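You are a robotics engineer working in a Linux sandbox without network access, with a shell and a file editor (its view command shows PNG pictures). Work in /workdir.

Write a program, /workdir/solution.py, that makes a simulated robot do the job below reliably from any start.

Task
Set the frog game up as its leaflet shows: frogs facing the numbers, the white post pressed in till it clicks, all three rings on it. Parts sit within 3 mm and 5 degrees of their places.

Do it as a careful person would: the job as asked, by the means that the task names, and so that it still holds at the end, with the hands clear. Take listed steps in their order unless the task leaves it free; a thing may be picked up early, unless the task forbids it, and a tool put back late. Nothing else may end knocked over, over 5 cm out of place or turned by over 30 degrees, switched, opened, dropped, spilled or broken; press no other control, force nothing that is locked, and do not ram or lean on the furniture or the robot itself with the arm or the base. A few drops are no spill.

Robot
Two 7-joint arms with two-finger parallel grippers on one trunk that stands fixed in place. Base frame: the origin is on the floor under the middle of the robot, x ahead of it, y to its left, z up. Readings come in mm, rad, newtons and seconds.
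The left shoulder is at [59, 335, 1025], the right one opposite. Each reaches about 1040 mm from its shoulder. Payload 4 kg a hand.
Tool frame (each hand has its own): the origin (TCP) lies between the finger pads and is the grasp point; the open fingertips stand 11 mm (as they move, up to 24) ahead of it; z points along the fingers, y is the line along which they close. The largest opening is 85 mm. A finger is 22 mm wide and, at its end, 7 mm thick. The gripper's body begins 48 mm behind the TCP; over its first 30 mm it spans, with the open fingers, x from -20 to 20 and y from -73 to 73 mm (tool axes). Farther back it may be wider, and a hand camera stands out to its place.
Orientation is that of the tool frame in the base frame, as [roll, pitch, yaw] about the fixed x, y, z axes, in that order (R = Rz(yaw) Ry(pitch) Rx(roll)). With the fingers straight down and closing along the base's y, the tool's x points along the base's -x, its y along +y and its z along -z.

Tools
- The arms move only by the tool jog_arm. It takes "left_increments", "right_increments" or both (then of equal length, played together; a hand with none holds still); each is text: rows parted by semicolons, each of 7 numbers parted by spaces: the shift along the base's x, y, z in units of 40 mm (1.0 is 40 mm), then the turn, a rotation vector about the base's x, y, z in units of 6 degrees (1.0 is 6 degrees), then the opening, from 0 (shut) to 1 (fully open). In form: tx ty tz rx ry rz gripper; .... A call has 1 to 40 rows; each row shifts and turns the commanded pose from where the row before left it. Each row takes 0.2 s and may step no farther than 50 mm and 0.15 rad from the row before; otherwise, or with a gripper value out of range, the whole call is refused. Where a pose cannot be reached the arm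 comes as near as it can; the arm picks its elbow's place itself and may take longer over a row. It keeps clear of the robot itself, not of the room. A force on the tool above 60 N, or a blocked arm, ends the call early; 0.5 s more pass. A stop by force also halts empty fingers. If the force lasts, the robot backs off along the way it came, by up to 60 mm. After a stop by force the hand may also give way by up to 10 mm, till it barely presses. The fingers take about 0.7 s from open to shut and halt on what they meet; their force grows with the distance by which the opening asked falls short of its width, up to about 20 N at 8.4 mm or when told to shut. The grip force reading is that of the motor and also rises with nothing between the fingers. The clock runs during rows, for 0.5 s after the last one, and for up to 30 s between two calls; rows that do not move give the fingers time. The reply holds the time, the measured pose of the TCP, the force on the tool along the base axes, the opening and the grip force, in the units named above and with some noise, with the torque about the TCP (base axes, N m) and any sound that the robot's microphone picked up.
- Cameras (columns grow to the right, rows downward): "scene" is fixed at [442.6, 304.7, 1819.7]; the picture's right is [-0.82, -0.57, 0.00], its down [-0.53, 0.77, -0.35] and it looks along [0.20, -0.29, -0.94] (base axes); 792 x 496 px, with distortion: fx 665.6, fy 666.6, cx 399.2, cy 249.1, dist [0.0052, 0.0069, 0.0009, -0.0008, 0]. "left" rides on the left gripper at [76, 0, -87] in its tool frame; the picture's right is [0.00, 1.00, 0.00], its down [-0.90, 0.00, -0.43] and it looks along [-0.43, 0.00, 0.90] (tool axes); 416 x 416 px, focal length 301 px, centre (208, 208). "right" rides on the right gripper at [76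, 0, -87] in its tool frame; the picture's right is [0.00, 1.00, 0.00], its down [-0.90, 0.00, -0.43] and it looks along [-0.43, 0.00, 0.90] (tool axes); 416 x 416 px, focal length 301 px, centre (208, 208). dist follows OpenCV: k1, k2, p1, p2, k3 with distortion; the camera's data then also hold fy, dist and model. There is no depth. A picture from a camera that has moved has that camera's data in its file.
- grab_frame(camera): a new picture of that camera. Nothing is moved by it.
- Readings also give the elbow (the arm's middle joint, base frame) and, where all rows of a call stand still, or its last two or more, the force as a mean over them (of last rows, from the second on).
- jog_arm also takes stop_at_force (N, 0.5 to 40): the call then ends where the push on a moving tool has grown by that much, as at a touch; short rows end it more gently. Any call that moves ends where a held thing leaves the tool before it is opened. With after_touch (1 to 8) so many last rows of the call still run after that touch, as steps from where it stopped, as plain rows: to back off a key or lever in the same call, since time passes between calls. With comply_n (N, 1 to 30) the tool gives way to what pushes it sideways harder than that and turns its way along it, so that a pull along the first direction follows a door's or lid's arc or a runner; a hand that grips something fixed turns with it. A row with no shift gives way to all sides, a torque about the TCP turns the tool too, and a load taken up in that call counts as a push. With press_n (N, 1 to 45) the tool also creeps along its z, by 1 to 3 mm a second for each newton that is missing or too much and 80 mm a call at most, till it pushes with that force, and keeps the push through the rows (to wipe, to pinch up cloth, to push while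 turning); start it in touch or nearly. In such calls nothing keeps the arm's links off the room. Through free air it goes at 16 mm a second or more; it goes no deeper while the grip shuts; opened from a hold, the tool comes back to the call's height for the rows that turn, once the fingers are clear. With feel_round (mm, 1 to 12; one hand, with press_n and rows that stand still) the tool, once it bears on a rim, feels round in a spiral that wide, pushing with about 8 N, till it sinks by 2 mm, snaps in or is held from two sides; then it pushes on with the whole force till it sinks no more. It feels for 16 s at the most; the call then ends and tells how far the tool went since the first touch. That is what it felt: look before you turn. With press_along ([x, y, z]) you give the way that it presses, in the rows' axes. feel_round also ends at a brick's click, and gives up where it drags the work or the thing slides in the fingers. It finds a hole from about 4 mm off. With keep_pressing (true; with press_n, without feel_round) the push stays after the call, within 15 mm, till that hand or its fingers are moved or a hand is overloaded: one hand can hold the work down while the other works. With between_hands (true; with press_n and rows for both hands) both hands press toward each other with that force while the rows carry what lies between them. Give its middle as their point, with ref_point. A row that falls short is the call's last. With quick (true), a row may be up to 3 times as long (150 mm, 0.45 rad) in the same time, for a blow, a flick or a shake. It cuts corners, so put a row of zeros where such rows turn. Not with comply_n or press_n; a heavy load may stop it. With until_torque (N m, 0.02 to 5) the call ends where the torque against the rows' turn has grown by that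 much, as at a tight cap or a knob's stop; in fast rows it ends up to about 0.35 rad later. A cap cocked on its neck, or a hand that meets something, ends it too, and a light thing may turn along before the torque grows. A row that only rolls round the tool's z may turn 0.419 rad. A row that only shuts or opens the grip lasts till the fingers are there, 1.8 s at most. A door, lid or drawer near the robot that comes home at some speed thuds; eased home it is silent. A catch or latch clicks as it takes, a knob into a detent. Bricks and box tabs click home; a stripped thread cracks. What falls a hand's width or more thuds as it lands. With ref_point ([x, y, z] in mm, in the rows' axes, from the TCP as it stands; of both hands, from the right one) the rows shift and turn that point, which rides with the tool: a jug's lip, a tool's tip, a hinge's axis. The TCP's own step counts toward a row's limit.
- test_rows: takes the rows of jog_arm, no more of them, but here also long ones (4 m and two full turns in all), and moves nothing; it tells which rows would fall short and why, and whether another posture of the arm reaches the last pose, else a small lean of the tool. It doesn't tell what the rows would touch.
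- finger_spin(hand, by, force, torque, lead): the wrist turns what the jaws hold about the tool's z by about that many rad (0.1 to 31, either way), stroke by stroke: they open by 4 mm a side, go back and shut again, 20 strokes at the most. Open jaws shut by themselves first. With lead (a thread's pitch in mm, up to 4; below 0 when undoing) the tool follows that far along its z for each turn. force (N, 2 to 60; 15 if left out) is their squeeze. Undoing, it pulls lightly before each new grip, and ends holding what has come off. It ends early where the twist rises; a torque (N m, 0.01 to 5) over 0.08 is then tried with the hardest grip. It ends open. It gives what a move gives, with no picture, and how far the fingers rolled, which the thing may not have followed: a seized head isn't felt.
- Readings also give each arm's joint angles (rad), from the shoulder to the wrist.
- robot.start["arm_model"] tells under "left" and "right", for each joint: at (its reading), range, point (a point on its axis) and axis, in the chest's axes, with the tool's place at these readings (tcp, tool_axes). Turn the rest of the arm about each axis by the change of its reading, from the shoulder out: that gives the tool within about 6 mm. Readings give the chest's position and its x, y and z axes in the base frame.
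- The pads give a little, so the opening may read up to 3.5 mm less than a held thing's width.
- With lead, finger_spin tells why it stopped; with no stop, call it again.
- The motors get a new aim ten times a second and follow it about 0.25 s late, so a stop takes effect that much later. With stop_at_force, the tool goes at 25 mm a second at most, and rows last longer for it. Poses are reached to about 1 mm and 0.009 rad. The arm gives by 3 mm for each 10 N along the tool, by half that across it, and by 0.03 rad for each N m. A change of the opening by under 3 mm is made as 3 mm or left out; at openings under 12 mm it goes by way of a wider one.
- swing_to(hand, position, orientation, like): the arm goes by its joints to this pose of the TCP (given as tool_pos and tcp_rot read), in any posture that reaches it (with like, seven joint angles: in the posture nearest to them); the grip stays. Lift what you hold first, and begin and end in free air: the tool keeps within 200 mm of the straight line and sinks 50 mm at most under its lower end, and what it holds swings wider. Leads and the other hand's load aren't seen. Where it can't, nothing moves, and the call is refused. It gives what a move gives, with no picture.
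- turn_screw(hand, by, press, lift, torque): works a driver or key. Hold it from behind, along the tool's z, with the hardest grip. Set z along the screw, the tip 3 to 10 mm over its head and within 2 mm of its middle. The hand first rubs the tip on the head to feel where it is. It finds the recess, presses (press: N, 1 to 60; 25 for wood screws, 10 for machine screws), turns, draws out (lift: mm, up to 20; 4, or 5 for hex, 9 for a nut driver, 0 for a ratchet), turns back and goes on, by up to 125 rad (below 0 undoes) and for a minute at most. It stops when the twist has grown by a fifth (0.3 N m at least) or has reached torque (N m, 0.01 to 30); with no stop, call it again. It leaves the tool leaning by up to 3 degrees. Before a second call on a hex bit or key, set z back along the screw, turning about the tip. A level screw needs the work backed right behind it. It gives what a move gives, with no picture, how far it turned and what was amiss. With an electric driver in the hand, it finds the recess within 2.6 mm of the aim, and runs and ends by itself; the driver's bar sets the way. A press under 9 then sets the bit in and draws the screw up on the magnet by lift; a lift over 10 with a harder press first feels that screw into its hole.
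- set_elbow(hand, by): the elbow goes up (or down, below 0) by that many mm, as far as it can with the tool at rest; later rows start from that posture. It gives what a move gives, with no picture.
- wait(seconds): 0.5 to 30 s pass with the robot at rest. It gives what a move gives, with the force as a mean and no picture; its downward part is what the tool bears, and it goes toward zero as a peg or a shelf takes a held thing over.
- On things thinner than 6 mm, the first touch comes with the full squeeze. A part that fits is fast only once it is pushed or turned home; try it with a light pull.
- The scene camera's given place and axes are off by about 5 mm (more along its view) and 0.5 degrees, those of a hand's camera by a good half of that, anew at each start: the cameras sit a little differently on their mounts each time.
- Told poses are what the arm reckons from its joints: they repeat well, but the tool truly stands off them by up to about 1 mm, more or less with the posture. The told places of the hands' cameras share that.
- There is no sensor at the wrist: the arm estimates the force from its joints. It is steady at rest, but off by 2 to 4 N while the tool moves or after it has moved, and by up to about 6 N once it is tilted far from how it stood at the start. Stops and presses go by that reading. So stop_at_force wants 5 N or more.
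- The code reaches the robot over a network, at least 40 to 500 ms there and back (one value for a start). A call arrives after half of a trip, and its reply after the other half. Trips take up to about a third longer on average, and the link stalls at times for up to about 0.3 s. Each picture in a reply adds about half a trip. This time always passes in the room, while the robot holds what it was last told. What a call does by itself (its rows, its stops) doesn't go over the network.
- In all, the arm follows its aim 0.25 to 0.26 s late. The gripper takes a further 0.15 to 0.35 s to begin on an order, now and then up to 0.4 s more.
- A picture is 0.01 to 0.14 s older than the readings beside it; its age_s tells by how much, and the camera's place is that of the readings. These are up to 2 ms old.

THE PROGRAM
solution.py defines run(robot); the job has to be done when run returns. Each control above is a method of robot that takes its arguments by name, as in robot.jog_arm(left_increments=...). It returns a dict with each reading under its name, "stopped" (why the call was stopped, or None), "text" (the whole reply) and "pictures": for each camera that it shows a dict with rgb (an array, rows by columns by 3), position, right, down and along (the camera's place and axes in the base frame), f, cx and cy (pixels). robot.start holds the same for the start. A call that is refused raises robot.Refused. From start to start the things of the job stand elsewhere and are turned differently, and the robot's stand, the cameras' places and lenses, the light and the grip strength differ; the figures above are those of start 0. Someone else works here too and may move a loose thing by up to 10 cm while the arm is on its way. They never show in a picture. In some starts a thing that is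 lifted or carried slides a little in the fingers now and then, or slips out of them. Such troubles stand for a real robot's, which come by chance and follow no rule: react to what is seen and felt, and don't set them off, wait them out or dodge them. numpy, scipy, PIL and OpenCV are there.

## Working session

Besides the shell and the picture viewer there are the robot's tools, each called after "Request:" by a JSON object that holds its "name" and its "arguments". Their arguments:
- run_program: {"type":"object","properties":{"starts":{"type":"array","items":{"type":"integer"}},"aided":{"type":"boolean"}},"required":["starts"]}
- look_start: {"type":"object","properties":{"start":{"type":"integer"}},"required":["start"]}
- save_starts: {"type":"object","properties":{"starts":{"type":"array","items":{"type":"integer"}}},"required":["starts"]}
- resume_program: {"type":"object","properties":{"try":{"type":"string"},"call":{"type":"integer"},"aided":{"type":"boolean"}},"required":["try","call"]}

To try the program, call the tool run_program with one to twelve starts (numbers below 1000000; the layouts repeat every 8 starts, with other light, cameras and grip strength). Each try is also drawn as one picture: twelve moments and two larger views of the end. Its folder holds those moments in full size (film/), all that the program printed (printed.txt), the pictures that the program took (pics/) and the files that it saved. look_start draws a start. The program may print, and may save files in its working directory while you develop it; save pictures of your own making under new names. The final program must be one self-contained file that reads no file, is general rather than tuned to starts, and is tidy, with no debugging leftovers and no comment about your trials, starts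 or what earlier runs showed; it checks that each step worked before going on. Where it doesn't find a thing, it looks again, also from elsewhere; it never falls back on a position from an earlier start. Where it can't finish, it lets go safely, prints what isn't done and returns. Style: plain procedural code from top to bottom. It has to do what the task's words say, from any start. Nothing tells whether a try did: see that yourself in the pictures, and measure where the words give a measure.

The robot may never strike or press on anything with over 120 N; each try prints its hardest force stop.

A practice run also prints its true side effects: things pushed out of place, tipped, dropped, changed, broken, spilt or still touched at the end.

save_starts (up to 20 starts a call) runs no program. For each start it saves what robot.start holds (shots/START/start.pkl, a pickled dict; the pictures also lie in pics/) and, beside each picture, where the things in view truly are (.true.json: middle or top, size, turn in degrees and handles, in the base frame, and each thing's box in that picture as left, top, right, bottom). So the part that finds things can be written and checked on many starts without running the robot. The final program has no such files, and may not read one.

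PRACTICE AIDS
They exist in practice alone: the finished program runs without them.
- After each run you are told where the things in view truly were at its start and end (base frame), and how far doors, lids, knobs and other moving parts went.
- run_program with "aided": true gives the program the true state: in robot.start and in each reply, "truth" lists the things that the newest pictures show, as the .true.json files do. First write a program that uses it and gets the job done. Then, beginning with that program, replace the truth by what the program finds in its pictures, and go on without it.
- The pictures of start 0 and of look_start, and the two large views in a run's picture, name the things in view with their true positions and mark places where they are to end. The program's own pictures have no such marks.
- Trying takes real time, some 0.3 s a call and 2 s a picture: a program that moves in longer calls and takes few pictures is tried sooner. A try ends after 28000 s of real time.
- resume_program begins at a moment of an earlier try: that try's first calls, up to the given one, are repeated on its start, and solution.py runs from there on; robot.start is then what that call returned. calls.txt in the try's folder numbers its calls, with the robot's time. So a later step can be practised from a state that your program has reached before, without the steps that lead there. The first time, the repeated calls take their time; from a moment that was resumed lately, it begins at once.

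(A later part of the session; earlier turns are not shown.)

View /workdir/v/a.png

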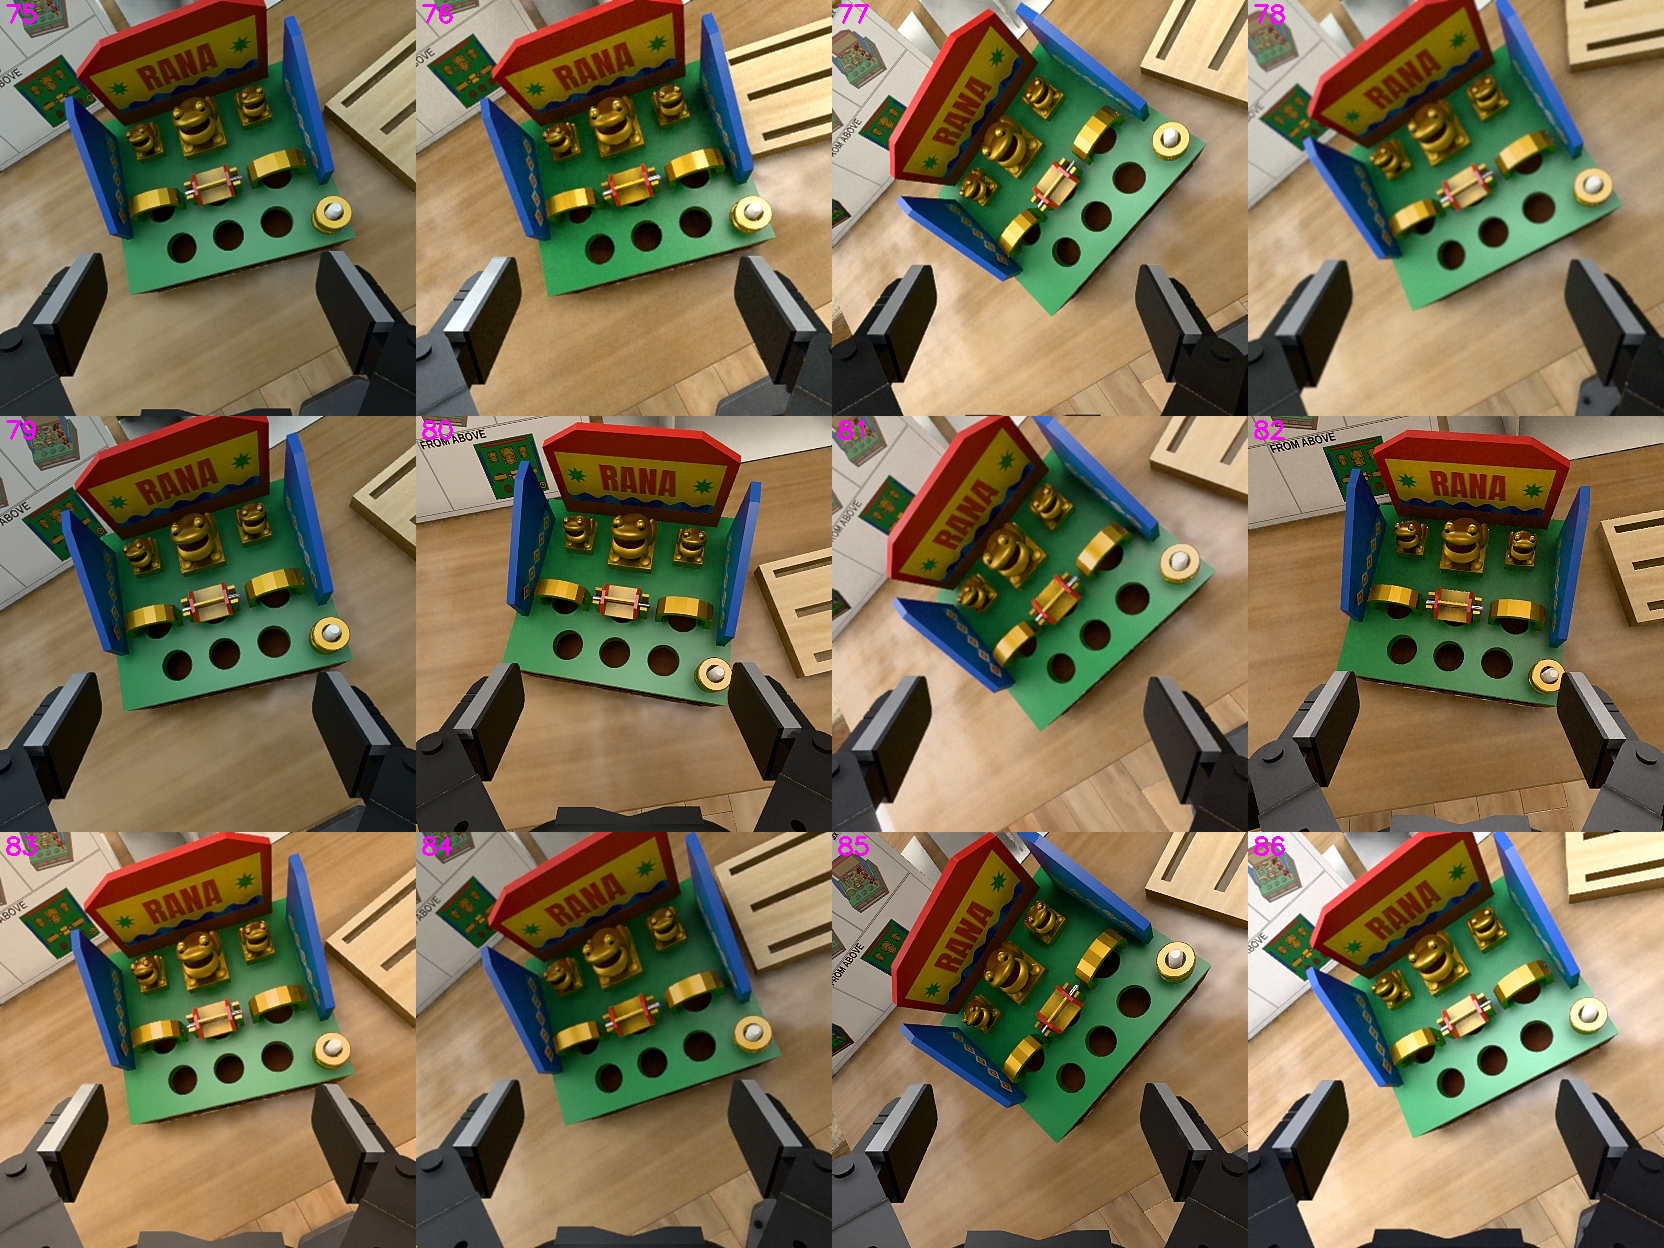

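```bash
cd /workdir; cat src/*.py | cmp - solution.py && echo same; wc -l solution.py; ls src dev runs | head -120; cat runs/038_start85/printed.txt | head -80
```

```text
same
2044 solution.py
dev:
b1.py
b2.py
b3.py
b4.py
b5.py
base.py
boxfit.pkl
boxfit.py
boxfit2.pkl
c1.py
c2.py
c3.py
c4.py
col.py
crop.py
dbg.py
e1.py
e10.py
e11.py
e2.py
e20.py
e21.py
e22.py
e23.py
e24.py
e25.py
e26.py
e27.py
e28.py
e29.py
e3.py
e30.py
e31.py
e4.py
e5.py
e6.py
e7.py
e8.py
e9.py
ed.py
edit25.py
edit26.py
f1.py
f2.py
f3.py
f4.py
f5.py
far.py
frog.npy
h1.py
head.py
home.py
k1.py
k2.py
k3.py
k4.py
l1.py
l2.py
l3.py
lay.py
lg.sh
lib.py
m1.py
m2.py
measure.py
mess.py
mk.py
odd.py
ov.py
p1.py
p10.py
p11.py
p12.py
p13.py
p2.py
p3.py
p4.py
p5.py
p6.py
p7.py
p8.py
p9.py
rect.py
rough.py
s1.py
s2.py
s3.py
sc.py
shapefit.py
sheet.py
t.py
t2.py
t3.py
t4.py
t5.py
t6.py

runs:
002_start1
003_start0
004_start0
005_start0
006_start0
007_start0
008_start8
009_start0
009_start1
009_start10
009_start12
009_start14
009_start2
009_start3
009_start4
009_start5
009_start6
009_start7
009_start9
010_start0
010_start1
Trouble: the blue board 2 did not go into its seat.
Trouble: the blue board 2 did not go into its seat.
The frog game is set up.
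```

```bash
cd /workdir; cat dev/measure.py; ls runs/038_start75; cat runs/038_start75/printed.txt
```

```text
import numpy as np,sys
# per line: start | box | red | blue | bridge | blue | bridge | big | small | small | spinner | ring x3 | post ; each x y z turn
SEATS=dict(red=[(91,0,852)],blue=[(16,100,839),(16,-100,839)],bridge=[(-21,61,816),(-21,-61,816)],big=[(46,0,836)],small=[(50,58,827),(50,-58,827)],spinner=[(-21,0,824)],ring=[(-77,-92,z) for z in(808,817,826)],post=[(-77,-92,822)])
ORDER='red blue bridge blue bridge big small small spinner ring ring ring post'.split()
TURN=dict(red=(0,360),blue=(90,360),bridge=(0,180),big=(0,360),small=(0,360),spinner=(0,180))
for l in sys.stdin:
    p=[np.array(x.split(),float) for x in l.split('|')]; b=p[1]; a=np.radians(b[3]+90); R=np.array([[np.cos(a),np.sin(a)],[-np.sin(a),np.cos(a)]])
    worst=(0,''); wt=0; used=set()
    for k,q in zip(ORDER,p[2:]):
        loc=np.r_[R@(q[:2]-b[:2]),q[2]]; d,i=min((np.linalg.norm(loc-s),i) for i,s in enumerate(SEATS[k])); used.add((k,i)); worst=max(worst,(d,k))
        if k in TURN: o,m=TURN[k]; wt=max(wt,abs((q[3]-b[3]-o+m/2)%m-m/2))
    print(int(p[0][0]),'seats filled',len(used),'worst %.1f mm (%s)'%worst,'worst turn %.0f'%wt)
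calls.txt
film
film.png
pics
printed.txt
solution.py
Trouble: the ring 3 slipped out of the fingers.
The frog game is set up.
```

```bash
cd /workdir; wc -l src/*.py; grep -n "^def " src/*.py | head -150; sed -n 280,362p runs/038_start85/calls.txt | cut -c1-220
```

```text
   17 src/00_head.py
  129 src/10_geometry.py
  216 src/20_parts.py
  275 src/30_arms.py
  337 src/40_vision.py
  402 src/50_find.py
  293 src/60_plan.py
  287 src/70_handle.py
   88 src/80_run.py
 2044 total
src/10_geometry.py:6:def frame(at=(0, 0, 0), yaw=0, pitch=0, roll=0):
src/10_geometry.py:13:def apply(pose, points):
src/10_geometry.py:17:def shifted(poses, by):
src/10_geometry.py:24:def raised(poses, height):
src/10_geometry.py:28:def nudged(pose, change):
src/10_geometry.py:35:def difference(first, second):
src/10_geometry.py:41:def close(first, second, distance, angle):
src/10_geometry.py:46:def heading(pose):
src/10_geometry.py:50:def tilt_of(pose):
src/10_geometry.py:54:def stands(pose):
src/10_geometry.py:58:def bearing(azimuth, tilt):
src/10_geometry.py:63:def unit(vectors):
src/10_geometry.py:67:def dot(first, second):
src/10_geometry.py:71:def angle_between(first, second):
src/10_geometry.py:75:def ramp(value, none, full):
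src/10_geometry.py:79:def circle(count, start=0.0):
src/10_geometry.py:84:def solid(points):
src/10_geometry.py:91:def placed(pose, solids):
src/10_geometry.py:96:def block(xs, ys, zs):
src/10_geometry.py:100:def plate(profile, xs):
src/10_geometry.py:105:def turned(profile, directions):
src/10_geometry.py:110:def egg(centre, radii, pitch=0):
src/10_geometry.py:117:def skin(solids, step):
src/20_parts.py:15:def box_solids():
src/20_parts.py:21:def box_rims():
src/20_parts.py:36:def frog_solids(size):
src/20_parts.py:50:def spinner_solids():
src/20_parts.py:57:def bridge_solids():
src/20_parts.py:64:def ring_solids():
src/20_parts.py:143:def kind_of(name):
src/20_parts.py:147:def facts(name):
src/20_parts.py:151:def names_of(kind):
src/20_parts.py:157:def corners_of(name):
src/20_parts.py:162:def facets_of(name):
src/20_parts.py:167:def size_of(name):
src/20_parts.py:174:def solids_of(job, names):
src/20_parts.py:178:def put_at(job, name, pose):
src/20_parts.py:186:def held_names(job):
src/20_parts.py:190:def standing(job):
src/20_parts.py:194:def in_holder(job):
src/20_parts.py:200:def forget(job, name):
src/20_parts.py:212:def open_steps(job):
src/30_arms.py:15:def tool_pose(job, hand):
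src/30_arms.py:20:def finger_reach(opening):
src/30_arms.py:26:def hand_solids(opening):
src/30_arms.py:44:def hand_skin(opening):
src/30_arms.py:50:def part_skin(kind):
src/30_arms.py:54:def posture(job, hand, poses):
src/30_arms.py:72:def strain(job, hand, poses):
src/30_arms.py:84:def arm_gap(job, hand, pose):
src/30_arms.py:96:def relief(job, solids):
src/30_arms.py:111:def widened(heights, margin):
src/30_arms.py:115:def cells_of(points):
src/30_arms.py:119:def headroom(heights, pose, points):
src/30_arms.py:125:def overhang(job, pose, points):
src/30_arms.py:131:def clear(job, heights, pose, points, gap):
src/30_arms.py:135:def free_hands(job):
src/30_arms.py:139:def note(job, reply):
src/30_arms.py:152:def follow(job, hand, poses, **options):
src/30_arms.py:166:def stay(job, hand, rows, **options):
src/30_arms.py:170:def set_opening(job, hand, opening):
src/30_arms.py:176:def backed(pose, distance):
src/30_arms.py:181:def line(start, goal, step):
src/30_arms.py:187:def slide(job, hand, goal, step, **options):
src/30_arms.py:192:def lean_and_spin(hand, pose, roll):
src/30_arms.py:200:def drawn_in(job, hand, pose, points):
src/30_arms.py:208:def route(job, hand, goal):
src/30_arms.py:240:def travel(job, hand, goal, leeway=(3, 1.5)):
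src/30_arms.py:256:def wound_up(job, hand):
src/30_arms.py:261:def withdraw(job, hand):
src/40_vision.py:12:def take_view(job, hand):
src/40_vision.py:36:def wood_gains(rgb):
src/40_vision.py:44:def likeness(rgb, colour):
src/40_vision.py:60:def colour_map(view, colour):
src/40_vision.py:66:def edge_map(view, blur):
src/40_vision.py:76:def edge_strength(view, blur, pixels, normals):
src/40_vision.py:82:def sample(image, pixels):
src/40_vision.py:88:def project(view, points):
src/40_vision.py:93:def unproject(view, pixels, height):
src/40_vision.py:100:def in_picture(view, pixels, border):
src/40_vision.py:104:def hidden(eye, points, solids, margin=1.5):
src/40_vision.py:115:def blockers(job, view, name, pose):
src/40_vision.py:132:def silhouette(view, solids):
src/40_vision.py:158:def creases(view, solids):
src/40_vision.py:172:def outline(view, name, pose, in_front):
src/40_vision.py:190:def find_edges(view, name, pixels, normals, reach):
src/40_vision.py:215:def pull(points, gradients):
src/40_vision.py:220:def pivot_of(job, name):
src/40_vision.py:228:def fit(job, views, leeway, reaches=(6, 4, 3, 2, 2)):
src/40_vision.py:280:def agreement(view, name, pose, in_front, shifts, step):
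src/40_vision.py:295:def scan(job, views, name, around, span, step, turns, plane=None):
src/40_vision.py:315:def best_of(finds):
src/40_vision.py:319:def score(job, views, name):
src/40_vision.py:323:def share_seen(job, view, name, pose):
src/40_vision.py:332:def showing(job, views, name, pose):
src/50_find.py:10:def ground(job, name, spot):
src/50_find.py:19:def upright(job, name, pose):
src/50_find.py:27:def laid(job, name, pose):
src/50_find.py:34:def stances(distance):
src/50_find.py:41:def viewpoint(job, hand, points, toward, distance, seen_through=()):
src/50_find.py:68:def look(job, hand, points, toward, distance):
src/50_find.py:74:def sweep(job, azimuth, tilt):
src/50_find.py:81:def patches(job, view, kind):
src/50_find.py:105:def in_work_area(spot):
src/50_find.py:109:def missing(job, kind):
src/50_find.py:113:def lost_parts(job):
src/50_find.py:117:def seeds(job, views, kind):
src/50_find.py:129:def search(job, views, name, around):
src/50_find.py:149:def seek(job, views, kinds):
src/50_find.py:165:def has_bore(job, views, name, pose):
src/50_find.py:180:def vacant(job, name, pose):
src/50_find.py:187:def face_print(job, views):
src/50_find.py:201:def place_holder(job):
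src/50_find.py:213:def find_standing(job, views):
src/50_find.py:224:def centre_lens(job, hand, views):
src/50_find.py:234:def calibrate(job, views):
src/50_find.py:253:def fallen_poses(job, views, name, spot):
src/50_find.py:264:def refined(job, views, name, pose, leeway, reaches=(4, 3, 3, 2, 2)):
src/50_find.py:272:def identify(job, views, name, spot):
src/50_find.py:301:def examine(job, name, around, reach):
src/50_find.py:314:def recover(job, views, name):
src/50_find.py:331:def still_there(job, views, name, share=1.0):
src/50_find.py:341:def sits(job, views, name, least):
src/50_find.py:354:def lean_of(job, views, name):
src/50_find.py:362:def review(job, views):
src/50_find.py:373:def covered(job, name):
src/50_find.py:379:def survey(job):
src/60_plan.py:9:def grips_for(kind):
src/60_plan.py:25:def grips_all_round(kind):
src/60_plan.py:49:def grips_between(kind, *levels):
src/60_plan.py:63:def ground_plane(job, name, pose):
src/60_plan.py:70:def grip_options(job, name, start, goal, usual=True):
src/60_plan.py:93:def least_cost(job, name, start, goal):
src/60_plan.py:99:def way_free(job, heights, pose, opening):
src/60_plan.py:104:def choose_grip(job, name, start, goal, usual=True):
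src/60_plan.py:134:def true_cost(job, name, start, goal):
src/60_plan.py:138:def loose(job, kind):
src/60_plan.py:142:def step_cost(job, name, start, goal, cost_of):
src/60_plan.py:151:def effort(job, box, cost_of):
src/60_plan.py:167:def slides(job, name, riders):
src/60_plan.py:186:def best_box_place(job):
src/60_plan.py:194:def holder_way(job, goal):
src/60_plan.py:208:def free_places(job, name, rest):
src/60_plan.py:220:def righting_rests(name):
src/60_plan.py:227:def stopover(job, name, rests, goal=None):
src/60_plan.py:248:def rough_way(job, name):
src/60_plan.py:268:def cheapest(ways):
src/60_plan.py:272:def next_way(job, kind, seat):
src/70_handle.py:7:def confirm(job, hand, name):
src/70_handle.py:14:def lift(job, hand, height):
280 792.7 s jog_arm
281 795.1 s jog_arm
282 796.7 s jog_arm
283 803.4 s jog_arm
284 805.3 s jog_arm
285 805.8 s grab_frame
286 806.5 s grab_frame
287 809.4 s jog_arm
288 812.5 s jog_arm
289 817.9 s jog_arm
290 824.7 s jog_arm
291 829.1 s jog_arm
292 829.6 s grab_frame
293 833.5 s jog_arm
294 833.9 s grab_frame
295 840.1 s jog_arm
296 840.5 s grab_frame
297 848.3 s jog_arm
298 852.9 s jog_arm
299 853.4 s grab_frame
300 854.1 s grab_frame
301 857.3 s jog_arm
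302 859.3 s jog_arm
303 859.8 s grab_frame
304 860.4 s grab_frame
305 862.9 s jog_arm
306 864.5 s jog_arm
307 866.8 s jog_arm
308 868.4 s jog_arm
309 874.2 s jog_arm
310 876.2 s jog_arm
311 876.6 s grab_frame
312 877.3 s grab_frame
313 880.2 s jog_arm
314 883.3 s jog_arm
315 890.4 s jog_arm
316 894.5 s jog_arm
317 896.0 s jog_arm
318 898.8 s jog_arm
319 902.7 s jog_arm
320 909.4 s jog_arm
321 913.8 s jog_arm
322 914.3 s grab_frame
323 918.2 s jog_arm
324 918.6 s grab_frame
325 924.2 s jog_arm
326 924.6 s grab_frame
327 929.3 s jog_arm
328 929.8 s grab_frame
329 935.3 s jog_arm
330 935.8 s grab_frame
331 943.1 s jog_arm
332 947.1 s jog_arm
333 947.6 s grab_frame
334 955.0 s jog_arm
335 955.5 s grab_frame
336 960.0 s jog_arm
337 960.4 s grab_frame
338 968.7 s jog_arm
339 969.2 s grab_frame
340 984.8 s jog_arm
341 988.0 s swing_to
342 994.2 s jog_arm
343 994.7 s grab_frame
344 996.3 s jog_arm
345 1000.1 s jog_arm
346 1001.9 s jog_arm
347 1004.2 s jog_arm
348 1006.4 s jog_arm
349 1013.3 s jog_arm
350 1020.1 s jog_arm
351 1020.6 s grab_frame
352 1021.3 s grab_frame
353 1024.3 s jog_arm
354 1026.3 s jog_arm
355 1026.8 s grab_frame
356 1027.4 s grab_frame
357 1029.9 s jog_arm
358 1031.5 s jog_arm
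359 1033.6 s jog_arm
360 1035.2 s jog_arm
361 1040.0 s jog_arm
362 1041.9 s jog_arm
```

```bash
cd /workdir; cat src/70_handle.py src/80_run.py; sed -n 68,142p src/20_parts.py
```

```text
# ---------------------------------------------------------------- handling parts

BOX_LEEWAY = (1.5, 1.5, 1, 0.15, 0.15, 0.5)
DOWNWARD = [0, 0, -1]


def confirm(job, hand, name):
    """Measures a standing thing anew from where the hand is."""
    if not still_there(job, [take_view(job, hand)], name):
        forget(job, name)
        raise RuntimeError(f"the {name} is not where it was")


def lift(job, hand, height):
    slide(job, hand, raised(tool_pose(job, hand), height), 5)


def to_clear(job, name, tool):
    """How far a tool has to draw back for its fingers to be above a part."""
    return apply(job["poses"][name], corners_of(name))[:, 2].max() + 35 - tool[2, 3]


def grasp(job, way):
    """Goes to a part, checks that it is there, and grips it."""
    name, hand = way["name"], way["hand"]
    pick = job["poses"][name] @ way["grip"]
    job["opening"][hand] = way["to_take"]
    distance = max(to_clear(job, name, pick), 55)
    travel(job, hand, backed(pick, distance))
    confirm(job, hand, "box" if name in job["seated"] else name)
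    pick = job["poses"][name] @ way["grip"]
    slide(job, hand, backed(pick, distance), 5)
    if slide(job, hand, backed(pick, 4), 5, stop_at_force=12) or slide(job, hand, pick, 2):
        raise RuntimeError(f"the fingers met something on their way to the {name}")
    if not way["width"] - 4 < set_opening(job, hand, 0) < way["to_leave"] - 3:
        raise RuntimeError(f"the fingers missed the {name}")
    off = difference(pick, tool_pose(job, hand)) * (1, 0, 1, 0, 1, 0)
    job["held"][hand] = (name, inv(nudged(way["grip"], off)))
    job["way"] = dict(way, end=inv(job["poses"]["box"]) @ way["end"])


def take(job, way):
    grasp(job, way)
    lift(job, way["hand"], 22)


def over_seat(job, hand, seat, height):
    """The tool pose that holds its part at a height over a seat."""
    return raised(job["poses"]["box"] @ seat, height) @ inv(job["held"][hand][1])


def side_viewpoint(job, hand, seat):
    """Where the free hand's camera sees the held part over its seat, past the fingers' side."""
    name, watcher = job["held"][hand][0], OTHER[hand]
    points = part_skin(kind_of(name))
    points = apply(raised(job["poses"]["box"] @ seat, 15), points[::len(points) // 40 + 1])
    across = tool_pose(job, hand)[:3, 1]
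    across = across * np.sign(across @ (job["shoulder"][watcher] - points[0]))
    return viewpoint(job, watcher, points, across + 0.8 * UP, 270, [name])


def watch(job, hand, seat):
    """Brings the free hand to look on, if there is room. Returns the hands that see the part."""
    watcher = OTHER[hand]
    job["opening"][watcher] = WIDE_OPEN
    try:
        travel(job, watcher, side_viewpoint(job, hand, seat), ROUGHLY)
    except RuntimeError:
        if hand not in job["held"]:
            raise
        withdraw(job, watcher)
        return [hand]
    return [hand, watcher]


def measure_box(job, views):
    """Finds the box as the holding hand sees it, and makes the other hand's view agree."""
    if not still_there(job, views, "box"):
        raise RuntimeError("the box is not where it was")
    for view in views:
        value, pose = scan(job, [view], "box", job["poses"]["box"], 6, 1, [0])
        if value > max(score(job, [view], "box") + 0.1, facts("box")["match"]):
            if view["hand"] in job["held"]:
                put_at(job, "box", pose)
            else:
                view["camera"] = job["poses"]["box"] @ inv(pose) @ view["camera"]


def measure_held(job, hand, cameras):
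    """Finds where the box stands, and how the part lies in the fingers, where it may have slid."""
    name, tool = job["held"][hand][0], tool_pose(job, hand)
    views = [take_view(job, camera) for camera in cameras]
    if job["way"]["aim"] == "seat":
        measure_box(job, views)
    expected, pivot = job["poses"][name], facts(name)["pivot"]
    leeway, turns = (2.5, 0.3, 2.5, 0.4, pivot, 0.4), np.unique(np.round(pivot * np.arange(-6, 7)))
    _, slid = scan(job, views, name, expected, 18, 1.5, turns, tool @ frame(roll=90))
    value, pose = refined(job, views, name, expected, leeway)
    value, pose = best_of([(value + 0.05, pose), refined(job, views, name, slid, leeway)])
    if value < 0.85 * facts(name)["match"]:
        raise RuntimeError(f"the {name} does not lie in the fingers as it should")
    put_at(job, name, pose)
    fit(job, views, {name: leeway, "box": BOX_LEEWAY}, (3, 2, 2))
    job["held"][hand] = (name, inv(tool) @ job["poses"][name])


def press_home(job, hand, seat):
    """Lowers the held part into its seat, feeling for the opening if it meets a rim."""
    name = job["held"][hand][0]
    slide(job, hand, over_seat(job, hand, seat, 4), 1.5, stop_at_force=9)
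    for push in (dict(press_n=7), dict(press_n=12, feel_round=4)):
        if (job["poses"][name] - job["poses"]["box"] @ seat)[2, 3] > 6:
            stay(job, hand, 3, press_along=DOWNWARD, **push)
    stay(job, hand, 5, press_n=12, press_along=DOWNWARD)


def release(job, hand):
    name, _ = job["held"].pop(hand)
    set_opening(job, hand, job["way"]["to_leave"])
    tool = tool_pose(job, hand)
    slide(job, hand, backed(tool, max(to_clear(job, name, tool), 30)), 5)


def bring_over(job, hand, seat, height):
    """Brings the held part to just over a height above its seat. Returns the hands that see it."""
    put_at(job, "box", upright(job, "box", job["poses"]["box"]))
    travel(job, hand, over_seat(job, hand, seat, height + 25))
    cameras = watch(job, hand, seat)
    for gaps in ((14, 6), (3.5, 1.5)):
        measure_held(job, hand, cameras)
        for gap in gaps:
            goal = over_seat(job, hand, seat, height + gap)
            if slide(job, hand, goal, 2) or not close(goal, tool_pose(job, hand), 3, 3):
                raise RuntimeError(f"the {hand} hand did not come over the place")
    return cameras


def seat_part(job, hand, seat):
    """Puts the held part into its seat, and checks it there before and after letting go."""
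    name = job["held"][hand][0]
    cameras = bring_over(job, hand, seat, facts(name)["entry"])
    if name == "post":
        job["clicked"] = False
    press_home(job, hand, seat)
    if facts(name)["twins"] != ALL_ROUND:  # the fingers hide most of a ring or the post by now
        measure_held(job, hand, cameras)
    if not close(job["poses"]["box"] @ seat, job["poses"][name], 3.8, 360):
        raise RuntimeError(f"the {name} did not go into its seat")
    release(job, hand)
    job["seated"][name] = seat
    put_at(job, name, job["poses"]["box"] @ seat)
    views = [take_view(job, camera) for camera in cameras]
    measure_box(job, views)
    if not sits(job, views, name, 0.8 * facts(name)["match"]):
        forget(job, name)
        raise RuntimeError(f"the {name} has left its seat")


def set_down(job, hand, place):
    """Puts the held part on the table. If it doesn't stand there, it may settle in any way."""
    name = job["held"][hand][0]
    bring_over(job, hand, place, 0)
    stay(job, hand, 5, press_n=7, press_along=DOWNWARD)
    release(job, hand)
    if stands(job["poses"][name]):
        put_at(job, name, upright(job, name, job["poses"][name]))
    else:
        forget(job, name)


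def put_aside(job):
    """Sets a held part where the table has room, upright if that can be, and forgets it."""
    for hand, (name, in_hand) in list(job["held"].items()):
        places = np.array([place @ frame(yaw=twin) for twin in facts(name)["twins"]
                           for place in free_places(job, name, np.eye(4))]
                          + free_places(job, name, job["poses"][name]))
        tools = places @ inv(in_hand)
        heights = widened(relief(job, solids_of(job, standing(job))), 10)
        room = cv2.distanceTransform((heights < job["table"] + 1).astype(np.uint8), cv2.DIST_L2, 3)
        costs = strain(job, hand, raised(tools, 20)) + angle_between(places[:, :3, 2], UP)
        costs += 3 * ramp(room[cells_of(places[:, :3, 3])], 100, 20)
        points = hand_skin(job["way"]["to_leave"])
        tools = tools[np.argsort(costs)]
        tool = next((tool for tool in tools if clear(job, heights, tool, points, -3)), tools[0])
        travel(job, hand, raised(tool, 25))
        slide(job, hand, raised(tool, -15), 2, stop_at_force=8)
        stay(job, hand, 3, press_n=7, press_along=DOWNWARD)
        release(job, hand)
        forget(job, name)


def deliver(job):
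    """Brings the held part to its seat or to a place on the table, and lets go of it there."""
    (hand,), way = job["held"], job["way"]
    if way["aim"] == "seat":
        seat_part(job, hand, way["end"])
    elif way["aim"] == "table":
        set_down(job, hand, way["end"])
    else:
        put_aside(job)
    withdraw(job, OTHER[hand])
    if way["name"] not in job["poses"]:
        examine(job, way["name"], job["last seen"][way["name"]], 40)


def straighten(job, name):
    """Sets a board upright in its slot, by closing the fingers where it ought to stand."""
    way = choose_grip(job, name, job["poses"][name], job["poses"][name])
    if way["cost"] == np.inf:
        raise RuntimeError(f"the {name} leans and is out of reach")
    grasp(job, dict(way, to_take=30))
    release(job, way["hand"])


def pressing_pose(job):
    """The hand, and its pose, that best reaches the seated post's top with shut fingers."""
    top = apply(job["poses"]["post"], (0, 0, POST_PROFILE[-1][1]))
    heights = widened(relief(job, solids_of(job, set(job["poses"]) - {"post"})), 5)
    options = []
    for hand, yaw, lean in product(SIDE, range(0, 360, 15), (0, 8)):
        tip = frame(top, yaw, lean) @ FINGERS_DOWN @ frame((0, 0, -finger_reach(0)))
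        cramped = not clear(job, heights, tip, hand_skin(0), 6)
        options.append((strain(job, hand, tip) + np.radians(lean) + 100 * cramped, hand, tip))
    return min(options, key=lambda option: option[0])[1:]


def click_post(job):
    """Presses on the seated post's top, harder each time, till it clicks."""
    hand, tip = pressing_pose(job)
    job["opening"][hand] = 0
    travel(job, hand, raised(tip, 30))
    for force in (26, 34, 42):
        slide(job, hand, raised(tip, 5), 5)
        slide(job, hand, raised(tip, -3), 1.5, stop_at_force=8)
        stay(job, hand, 5, press_n=force, press_along=DOWNWARD)
        lift(job, hand, 30)
        if job["clicked"]:
            return
    del job["seated"]["post"]
    put_at(job, "post", job["poses"]["post"] @ END_OVER_END)
    raise RuntimeError("the post did not click; it is to be turned over")


def drag_box(job):
    """Slides the box if that brings its seats in reach, with a finger in each outer front hole."""
    box, place = job["poses"]["box"], best_box_place(job)
    if close(place, box, 2, 1):
        return
    grip = frame((-68, 0, -9), 180, 10) @ FINGERS_DOWN @ frame((0, 0, -finger_reach(65)))
    hand = min(free_hands(job), key=lambda hand: strain(job, hand, [box, place] @ grip).sum())
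    job["opening"][hand] = WIDE_OPEN
    travel(job, hand, raised(box @ grip, 70))
    confirm(job, hand, "box")
    box = job["poses"]["box"]
    slide(job, hand, raised(box @ grip, 20), 10)
    if slide(job, hand, box @ grip, 4, stop_at_force=12) or abs(set_opening(job, hand, 0) - 67) > 9:
        raise RuntimeError("the fingers missed the holes of the box")
    for _ in range(3):
        grip = inv(box) @ tool_pose(job, hand)
        follow(job, hand, [pose @ grip for pose in line(box, place, 3) + [place]])
        put_at(job, "box", upright(job, "box", tool_pose(job, hand) @ inv(grip)))
        views = [take_view(job, hand)]
        put_at(job, "box", scan(job, views, "box", job["poses"]["box"], 12, 2, range(-9, 10))[1])
        fit(job, views, {"box": ON_TABLE})
        box = job["poses"]["box"]
        if close(box, place, 3, 1.5):
            break
    set_opening(job, hand, 80)
    lift(job, hand, 70)
    confirm(job, hand, "box")


def drag_holder(job, way):
    """Slides the holder by one of the boards that stand in it."""
    name, hand = way["name"], way["hand"]
    before = {rider: job["poses"][rider] for rider in ["holder", *in_holder(job)]}
    grasp(job, way)
    grip = inv(before[name]) @ tool_pose(job, hand)
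    follow(job, hand, [pose @ grip for pose in line(before[name], way["end"], 3) + [way["end"]]])
    motion = tool_pose(job, hand) @ inv(grip) @ inv(before[name])
    for rider, pose in before.items():
        put_at(job, rider, frame((*(motion @ pose)[:2, 3], pose[2, 3]), heading(motion @ pose)))
    release(job, hand)
    lift(job, hand, 40)
    confirm(job, hand, name)


# ---------------------------------------------------------------- the job

TRIES_A_STEP = 6


def begin(robot):
    """The notes before the first look. The table's height is a guess till it is measured."""
    chest, axes = np.array(robot.start["chest position"]), np.array(robot.start["chest axes"])
    return {"robot": robot, "now": robot.start, "table": chest[2] - 285,
            "shoulder": {hand: chest + (59, 335 * SIDE[hand], 0) @ axes for hand in SIDE},
            "opening": dict.fromkeys(SIDE, WIDE_OPEN), "lenses": dict.fromkeys(SIDE, np.eye(4)),
            "gains": {}, "poses": {}, "seated": {}, "held": {}, "clicked": False,
            "first seen": {}, "last seen": {}, "examined": {}}


def prepare(job, kind, seat):
    """Does what has to be done before the part for a seat is taken."""
    if kind == "red board" and kind in in_holder(job):
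        if true_cost(job, kind, job["poses"][kind], job["poses"][kind]) == np.inf:
            drag_holder(job, holder_way(job, job["poses"]["box"] @ seat))
    if kind == "ring" and not job["clicked"]:
        click_post(job)


def assemble(job):
    """Does the leaflet's open steps in their order."""
    for _ in range(3 * len(STEPS)):
        if not open_steps(job):
            return
        if not job["held"]:
            prepare(job, *open_steps(job)[0])
            take(job, next_way(job, *open_steps(job)[0]))
        deliver(job)


def inspect(job):
    """Looks the finished game over from the front, with either hand."""
    middle = [apply(job["poses"]["box"], (0, 0, 25))]
    front = heading(job["poses"]["box"]) + 180
    views = [look(job, hand, middle, bearing(front - 25 * SIDE[hand], 35), 290) for hand in SIDE]
    review(job, views)
    if open_steps(job) or missing(job, "box"):
        raise RuntimeError("not every part is in its seat")
    measure_box(job, views)
    for name in job["seated"]:
        if "board" in name and lean_of(job, views, name) > 1.5:
            straighten(job, name)
            raise RuntimeError(f"the {name} leaned, so the game is looked over again")


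def back_off(job):
    """Frees the fingers of what they don't hold, and raises the hands that are low."""
    for hand in SIDE:
        if hand not in job["held"]:
            set_opening(job, hand, job["now"][f"{hand}_gripper_width"] + 7)
        if tool_pose(job, hand)[2, 3] < job["table"] + 190:
            lift(job, hand, 50)


def clear_hands(job):
    for hand in SIDE:
        withdraw(job, hand)


def attempt(job, *actions):
    """Does the actions in turn. Tells whether all of them worked."""
    try:
        for action in actions:
            action(job)
    except (RuntimeError, job["robot"].Refused) as trouble:
        print(f"Trouble: {trouble}.")
        return False
    return True


def run(robot):
    """Sets the game up, looking anew after each trouble, and tells what is left undone."""
    job, failures = begin(robot), [0] * (len(STEPS) + 1)
    while max(failures) < TRIES_A_STEP and not attempt(job, survey, drag_box, assemble, inspect):
        left = len(open_steps(job))
        failures[left] += 1
        attempt(job, back_off)
        if failures[left] % 2 == 0:
            attempt(job, put_aside)
    attempt(job, put_aside)
    attempt(job, clear_hands)
    undone = [kind for kind, _ in open_steps(job)] + ["the post's click"] * (not job["clicked"])
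    print("Not set up: " + ", ".join(undone) if undone else "The frog game is set up.")


RED_PROFILE = [(85, 0), (85, 98), (50, 118), (-50, 118), (-85, 98), (-85, 0)]
BLUE_PROFILE = [(60, 0), (60, 46), (-40, 92), (-60, 92), (-60, 0)]
POST_PROFILE = [(4.4, 0), (5, 0.6), (5, 53.5), (3, 56)]
END_OVER_END = frame((0, 0, POST_PROFILE[-1][1]), roll=180)
ALL_ROUND = tuple(range(0, 360, 15))

# match:   the least score with which near pictures show the part
# rest:    how high its frame is when it stands; sunk: how deep it stands in the holder
# twins:   turns about z that leave it looking the same
# sides:   turns about z at which the fingers close on it when it stands, and its width there
# holds:   spots where the pads may lie, and how high these are over what it stands on
# across:  a second such turn and width, for when it has fallen over
# rights:  a tilt from which it settles on its base by itself
# pivot:   by about how much it may turn between the pads
# faceted: whether the edges between its faces show in pictures
# entry:   how far it goes down from first meeting the box to its seat
KINDS = {
    "box": dict(
        solids=box_solids(), colour="green", count=1, match=0.5, rest=BOX_HEIGHT, twins=(0,)),
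    "holder": dict(solids=[block((-68, 68), (-100, 100), (0, HOLDER_HEIGHT))]),
    "red board": dict(
        solids=[plate(RED_PROFILE, (-4, 4))], colour="red", count=1, match=0.55, rest=0, sunk=15,
        twins=(0,), sides=(90, 270), width=8, pivot=3, entry=11, faceted=True,
        holds=[((0, y, min(96, 122 - 0.6 * abs(y))), 60) for y in range(-60, 61, 15)]),
    "blue board": dict(
        solids=[plate(BLUE_PROFILE, (-4, 4))], colour="blue", count=2, match=0.55, rest=0, sunk=15,
        twins=(0,), sides=(90, 270), width=8, pivot=3, entry=11, faceted=True,
        holds=[((0, y, 50 - 0.46 * y), 30) for y in range(-30, 31, 15)]),
    "big frog": dict(
        solids=frog_solids(1), colour="brass", count=1, match=0.5, rest=0,
        twins=(0,), sides=(180, 0), width=46, across=(90, 52.6), rights=35, pivot=3, entry=9,
        faceted=True, holds=[((x, 0, 8), 8) for x in (1, -6, -13)]),
    "small frog": dict(
        solids=frog_solids(0.65), colour="brass", count=2, match=0.46, rest=0,
        twins=(0,), sides=(180, 0), width=30, across=(90, 34.2), rights=35, pivot=3, entry=9,
        faceted=True, holds=[((x, 0, 7.5), 7.5) for x in (1, -4, -9)]),
    "spinner": dict(
        solids=spinner_solids(), colour="red", count=1, match=0.36, rest=14.8,
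        twins=(0, 180), sides=(0, 180), width=56, across=(90, 29.6), pivot=0.01, entry=10,
        holds=[((0, 0, 0), 14)]),
    "bridge": dict(
        solids=bridge_solids(), colour="brass", count=2, match=0.46, rest=0,
        twins=(0, 180), sides=(90, 270), width=16, across=(0, 53), pivot=3, entry=10, faceted=True,
        holds=[((0, 0, 38), 24)]),
    "ring": dict(
        solids=ring_solids(), colour="brass", count=3, match=0.5, rest=0,
        twins=ALL_ROUND, sides=ALL_ROUND, width=28.6, pivot=0.6, entry=45,
        holds=[((0, 0, 4.5), 4.5)]),
    "post": dict(
        solids=[turned(POST_PROFILE, circle(24))], colour="white", count=1, match=0.34, rest=0,
        sunk=13, twins=ALL_ROUND, sides=ALL_ROUND, width=10, across=(90, 10), pivot=3, entry=11,
        holds=[((0, 0, 44), 26)]),
}
RIMS = box_rims()

# The leaflet's steps: each kind of part with its seat in the box's frame.
STEPS = [
    ("small frog", frame((*PEGS[2], 0))),
    ("small frog", frame((*PEGS[1], 0))),
    ("big frog", frame((*PEGS[0], 0))),
    ("spinner", frame((-22, 0, 20))),
    ("bridge", frame((-22, 61, -9))),
    ("bridge", frame((-22, -61, -9))),
    ("red board", frame((90, 0, -11))),
    ("blue board", frame((15, 100, -11), 90)),
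    ("blue board", frame((15, -100, -11), 90)),
    ("post", frame((*POST_HOLE, -10.5))),
    ("ring", frame((*POST_HOLE, 0))),
    ("ring", frame((*POST_HOLE, 9))),
    ("ring", frame((*POST_HOLE, 18))),
]
```

```bash
cd /workdir; ls runs/038_start85/pics | grep png | tr '\n' ' ' | fold -w 200; cat dev/sheet.py
```

```text
000_left.png 000_right.png 000_scene.png 004_left.png 007_left.png 013_left.png 016_right.png 020_right.png 023_right.png 028_left.png 033_left.png 035_left.png 042_right.png 045_right.png 050_right.p
ng 053_right.png 059_right.png 061_right.png 064_right.png 067_left.png 079_left.png 080_right.png 083_left.png 084_right.png 090_left.png 091_right.png 094_left.png 095_right.png 099_left.png 108_lef
t.png 109_right.png 113_left.png 114_right.png 122_left.png 123_right.png 126_left.png 127_right.png 131_left.png 140_left.png 141_right.png 144_left.png 145_right.png 151_left.png 152_right.png 155_l
eft.png 156_right.png 160_left.png 169_left.png 170_right.png 173_left.png 174_right.png 179_left.png 180_right.png 184_left.png 185_right.png 188_right.png 198_right.png 199_left.png 203_right.png 20
4_left.png 209_right.png 210_left.png 213_right.png 214_left.png 219_right.png 228_right.png 229_left.png 232_right.png 233_left.png 238_right.png 239_left.png 242_right.png 243_left.png 248_left.png 
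257_left.png 258_right.png 261_left.png 262_right.png 267_left.png 268_right.png 271_left.png 272_right.png 276_right.png 286_right.png 287_left.png 290_right.png 291_left.png 298_right.png 299_left.p
ng 302_right.png 303_left.png 307_right.png 315_right.png 316_left.png 319_right.png 320_left.png 328_right.png 329_left.png 335_left.png 338_left.png 340_left.png 343_right.png 344_left.png 347_right
.png 348_left.png 355_right.png 356_left.png 367_left.png 369_left.png 371_left.png 374_right.png 376_right.png 379_right.png 381_right.png 383_right.png 385_right.png 390_right.png 398_right.png 399_
left.png 402_right.png 403_left.png 411_right.png 412_left.png 415_right.png 416_left.png 419_right.png 427_right.png 428_left.png 432_right.png 433_left.png 440_right.png 441_left.png 449_left.png 45
9_left.png 460_right.png 463_left.png 464_right.png 471_left.png 472_right.png 475_left.png 484_left.png 485_right.png 488_left.png 489_right.png 496_left.png 497_right.png 500_left.png 509_left.png 5
10_right.png 513_left.png 514_right.png 521_left.png 522_right.png 525_left.png 528_right.png import sys,pickle,numpy as np
from PIL import Image, ImageDraw
def sheet(files,out,cols=2,scale=2,crop=None,rot=False):
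    ims=[]
    for f in files:
        im=Image.fromarray(pickle.load(open(f,'rb'))['rgb']) if f.endswith('pkl') else Image.open(f).convert('RGB')
        if rot: im=im.rotate(180)
        if crop: im=im.crop(crop)
        im=im.resize((int(im.width*scale),int(im.height*scale)),Image.LANCZOS)
        ImageDraw.Draw(im).text((4,4),f.split('/')[-1],fill=(255,0,255))
        ims.append(im)
    w,h=ims[0].size
    W=Image.new('RGB',(w*cols,h*((len(ims)+cols-1)//cols)))
    for i,im in enumerate(ims): W.paste(im,((i%cols)*w,(i//cols)*h))
    W.save(out)
if __name__=='__main__':
    out,cols,scale,crop=sys.argv[1:5]
    sheet(sys.argv[5:],out,int(cols),float(scale),None if crop=='-' else tuple(map(int,crop.split(','))))
```

```bash
cd /workdir; P=runs/038_start85/pics; python dev/sheet.py v/a.png 4 1.0 - $P/{307_right,315_right,316_left,319_right,320_left,328_right,329_left,335_left,343_right,344_left,347_right,348_left,355_right,356_left,367_left,398_right}.png; sed -n 362,445p runs/038_start85/calls.txt | awk '{printf "%s:%s:%s  ",$1,$2,substr($4,1,4)}' | fold -w 200
```

```text
362:1041.9:jog_  363:1042.4:grab  364:1043.0:grab  365:1047.1:jog_  366:1051.1:jog_  367:1051.6:grab  368:1052.3:grab  369:1059.6:jog_  370:1064.2:jog_  371:1064.6:grab  372:1066.2:jog_  373:1069.6:jo
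g_  374:1071.3:jog_  375:1073.7:jog_  376:1075.9:jog_  377:1080.3:jog_  378:1089.2:jog_  379:1089.7:grab  380:1090.4:grab  381:1093.5:jog_  382:1095.5:jog_  383:1095.9:grab  384:1096.6:grab  385:1099.
0:jog_  386:1100.5:jog_  387:1102.9:jog_  388:1104.8:jog_  389:1107.6:jog_  390:1110.4:jog_  391:1110.8:grab  392:1111.5:grab  393:1120.8:jog_  394:1124.5:jog_  395:1126.9:jog_  396:1129.3:jog_  397:1
131.2:jog_  398:1133.6:jog_  399:1138.7:jog_  400:1139.1:grab  401:1141.0:jog_  402:1144.3:jog_  403:1146.1:jog_  404:1148.6:jog_  405:1150.8:jog_  406:1156.0:jog_  407:1162.9:jog_  408:1169.8:jog_  4
09:1170.3:grab  410:1171.0:grab  411:1174.2:jog_  412:1176.2:jog_  413:1176.7:grab  414:1177.4:grab  415:1179.7:jog_  416:1181.2:jog_  417:1188.2:jog_  418:1190.2:jog_  419:1193.0:jog_  420:1195.3:jog
_  421:1195.8:grab  422:1196.5:grab  423:1203.1:jog_  424:1210.2:jog_  425:1210.6:grab  426:1212.4:jog_  427:1215.8:jog_  428:1217.5:jog_  429:1220.1:jog_  430:1222.2:jog_  431:1228.5:jog_  432:1234.6
:jog_  433:1235.1:grab  434:1235.8:grab  435:1239.0:jog_  436:1241.0:jog_  437:1241.5:grab  438:1242.1:grab  439:1244.2:jog_  440:1245.8:jog_  441:1252.5:jog_  442:1254.5:jog_  443:1257.2:jog_  444:12
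59.6:jog_  445:1260.0:grab  
```

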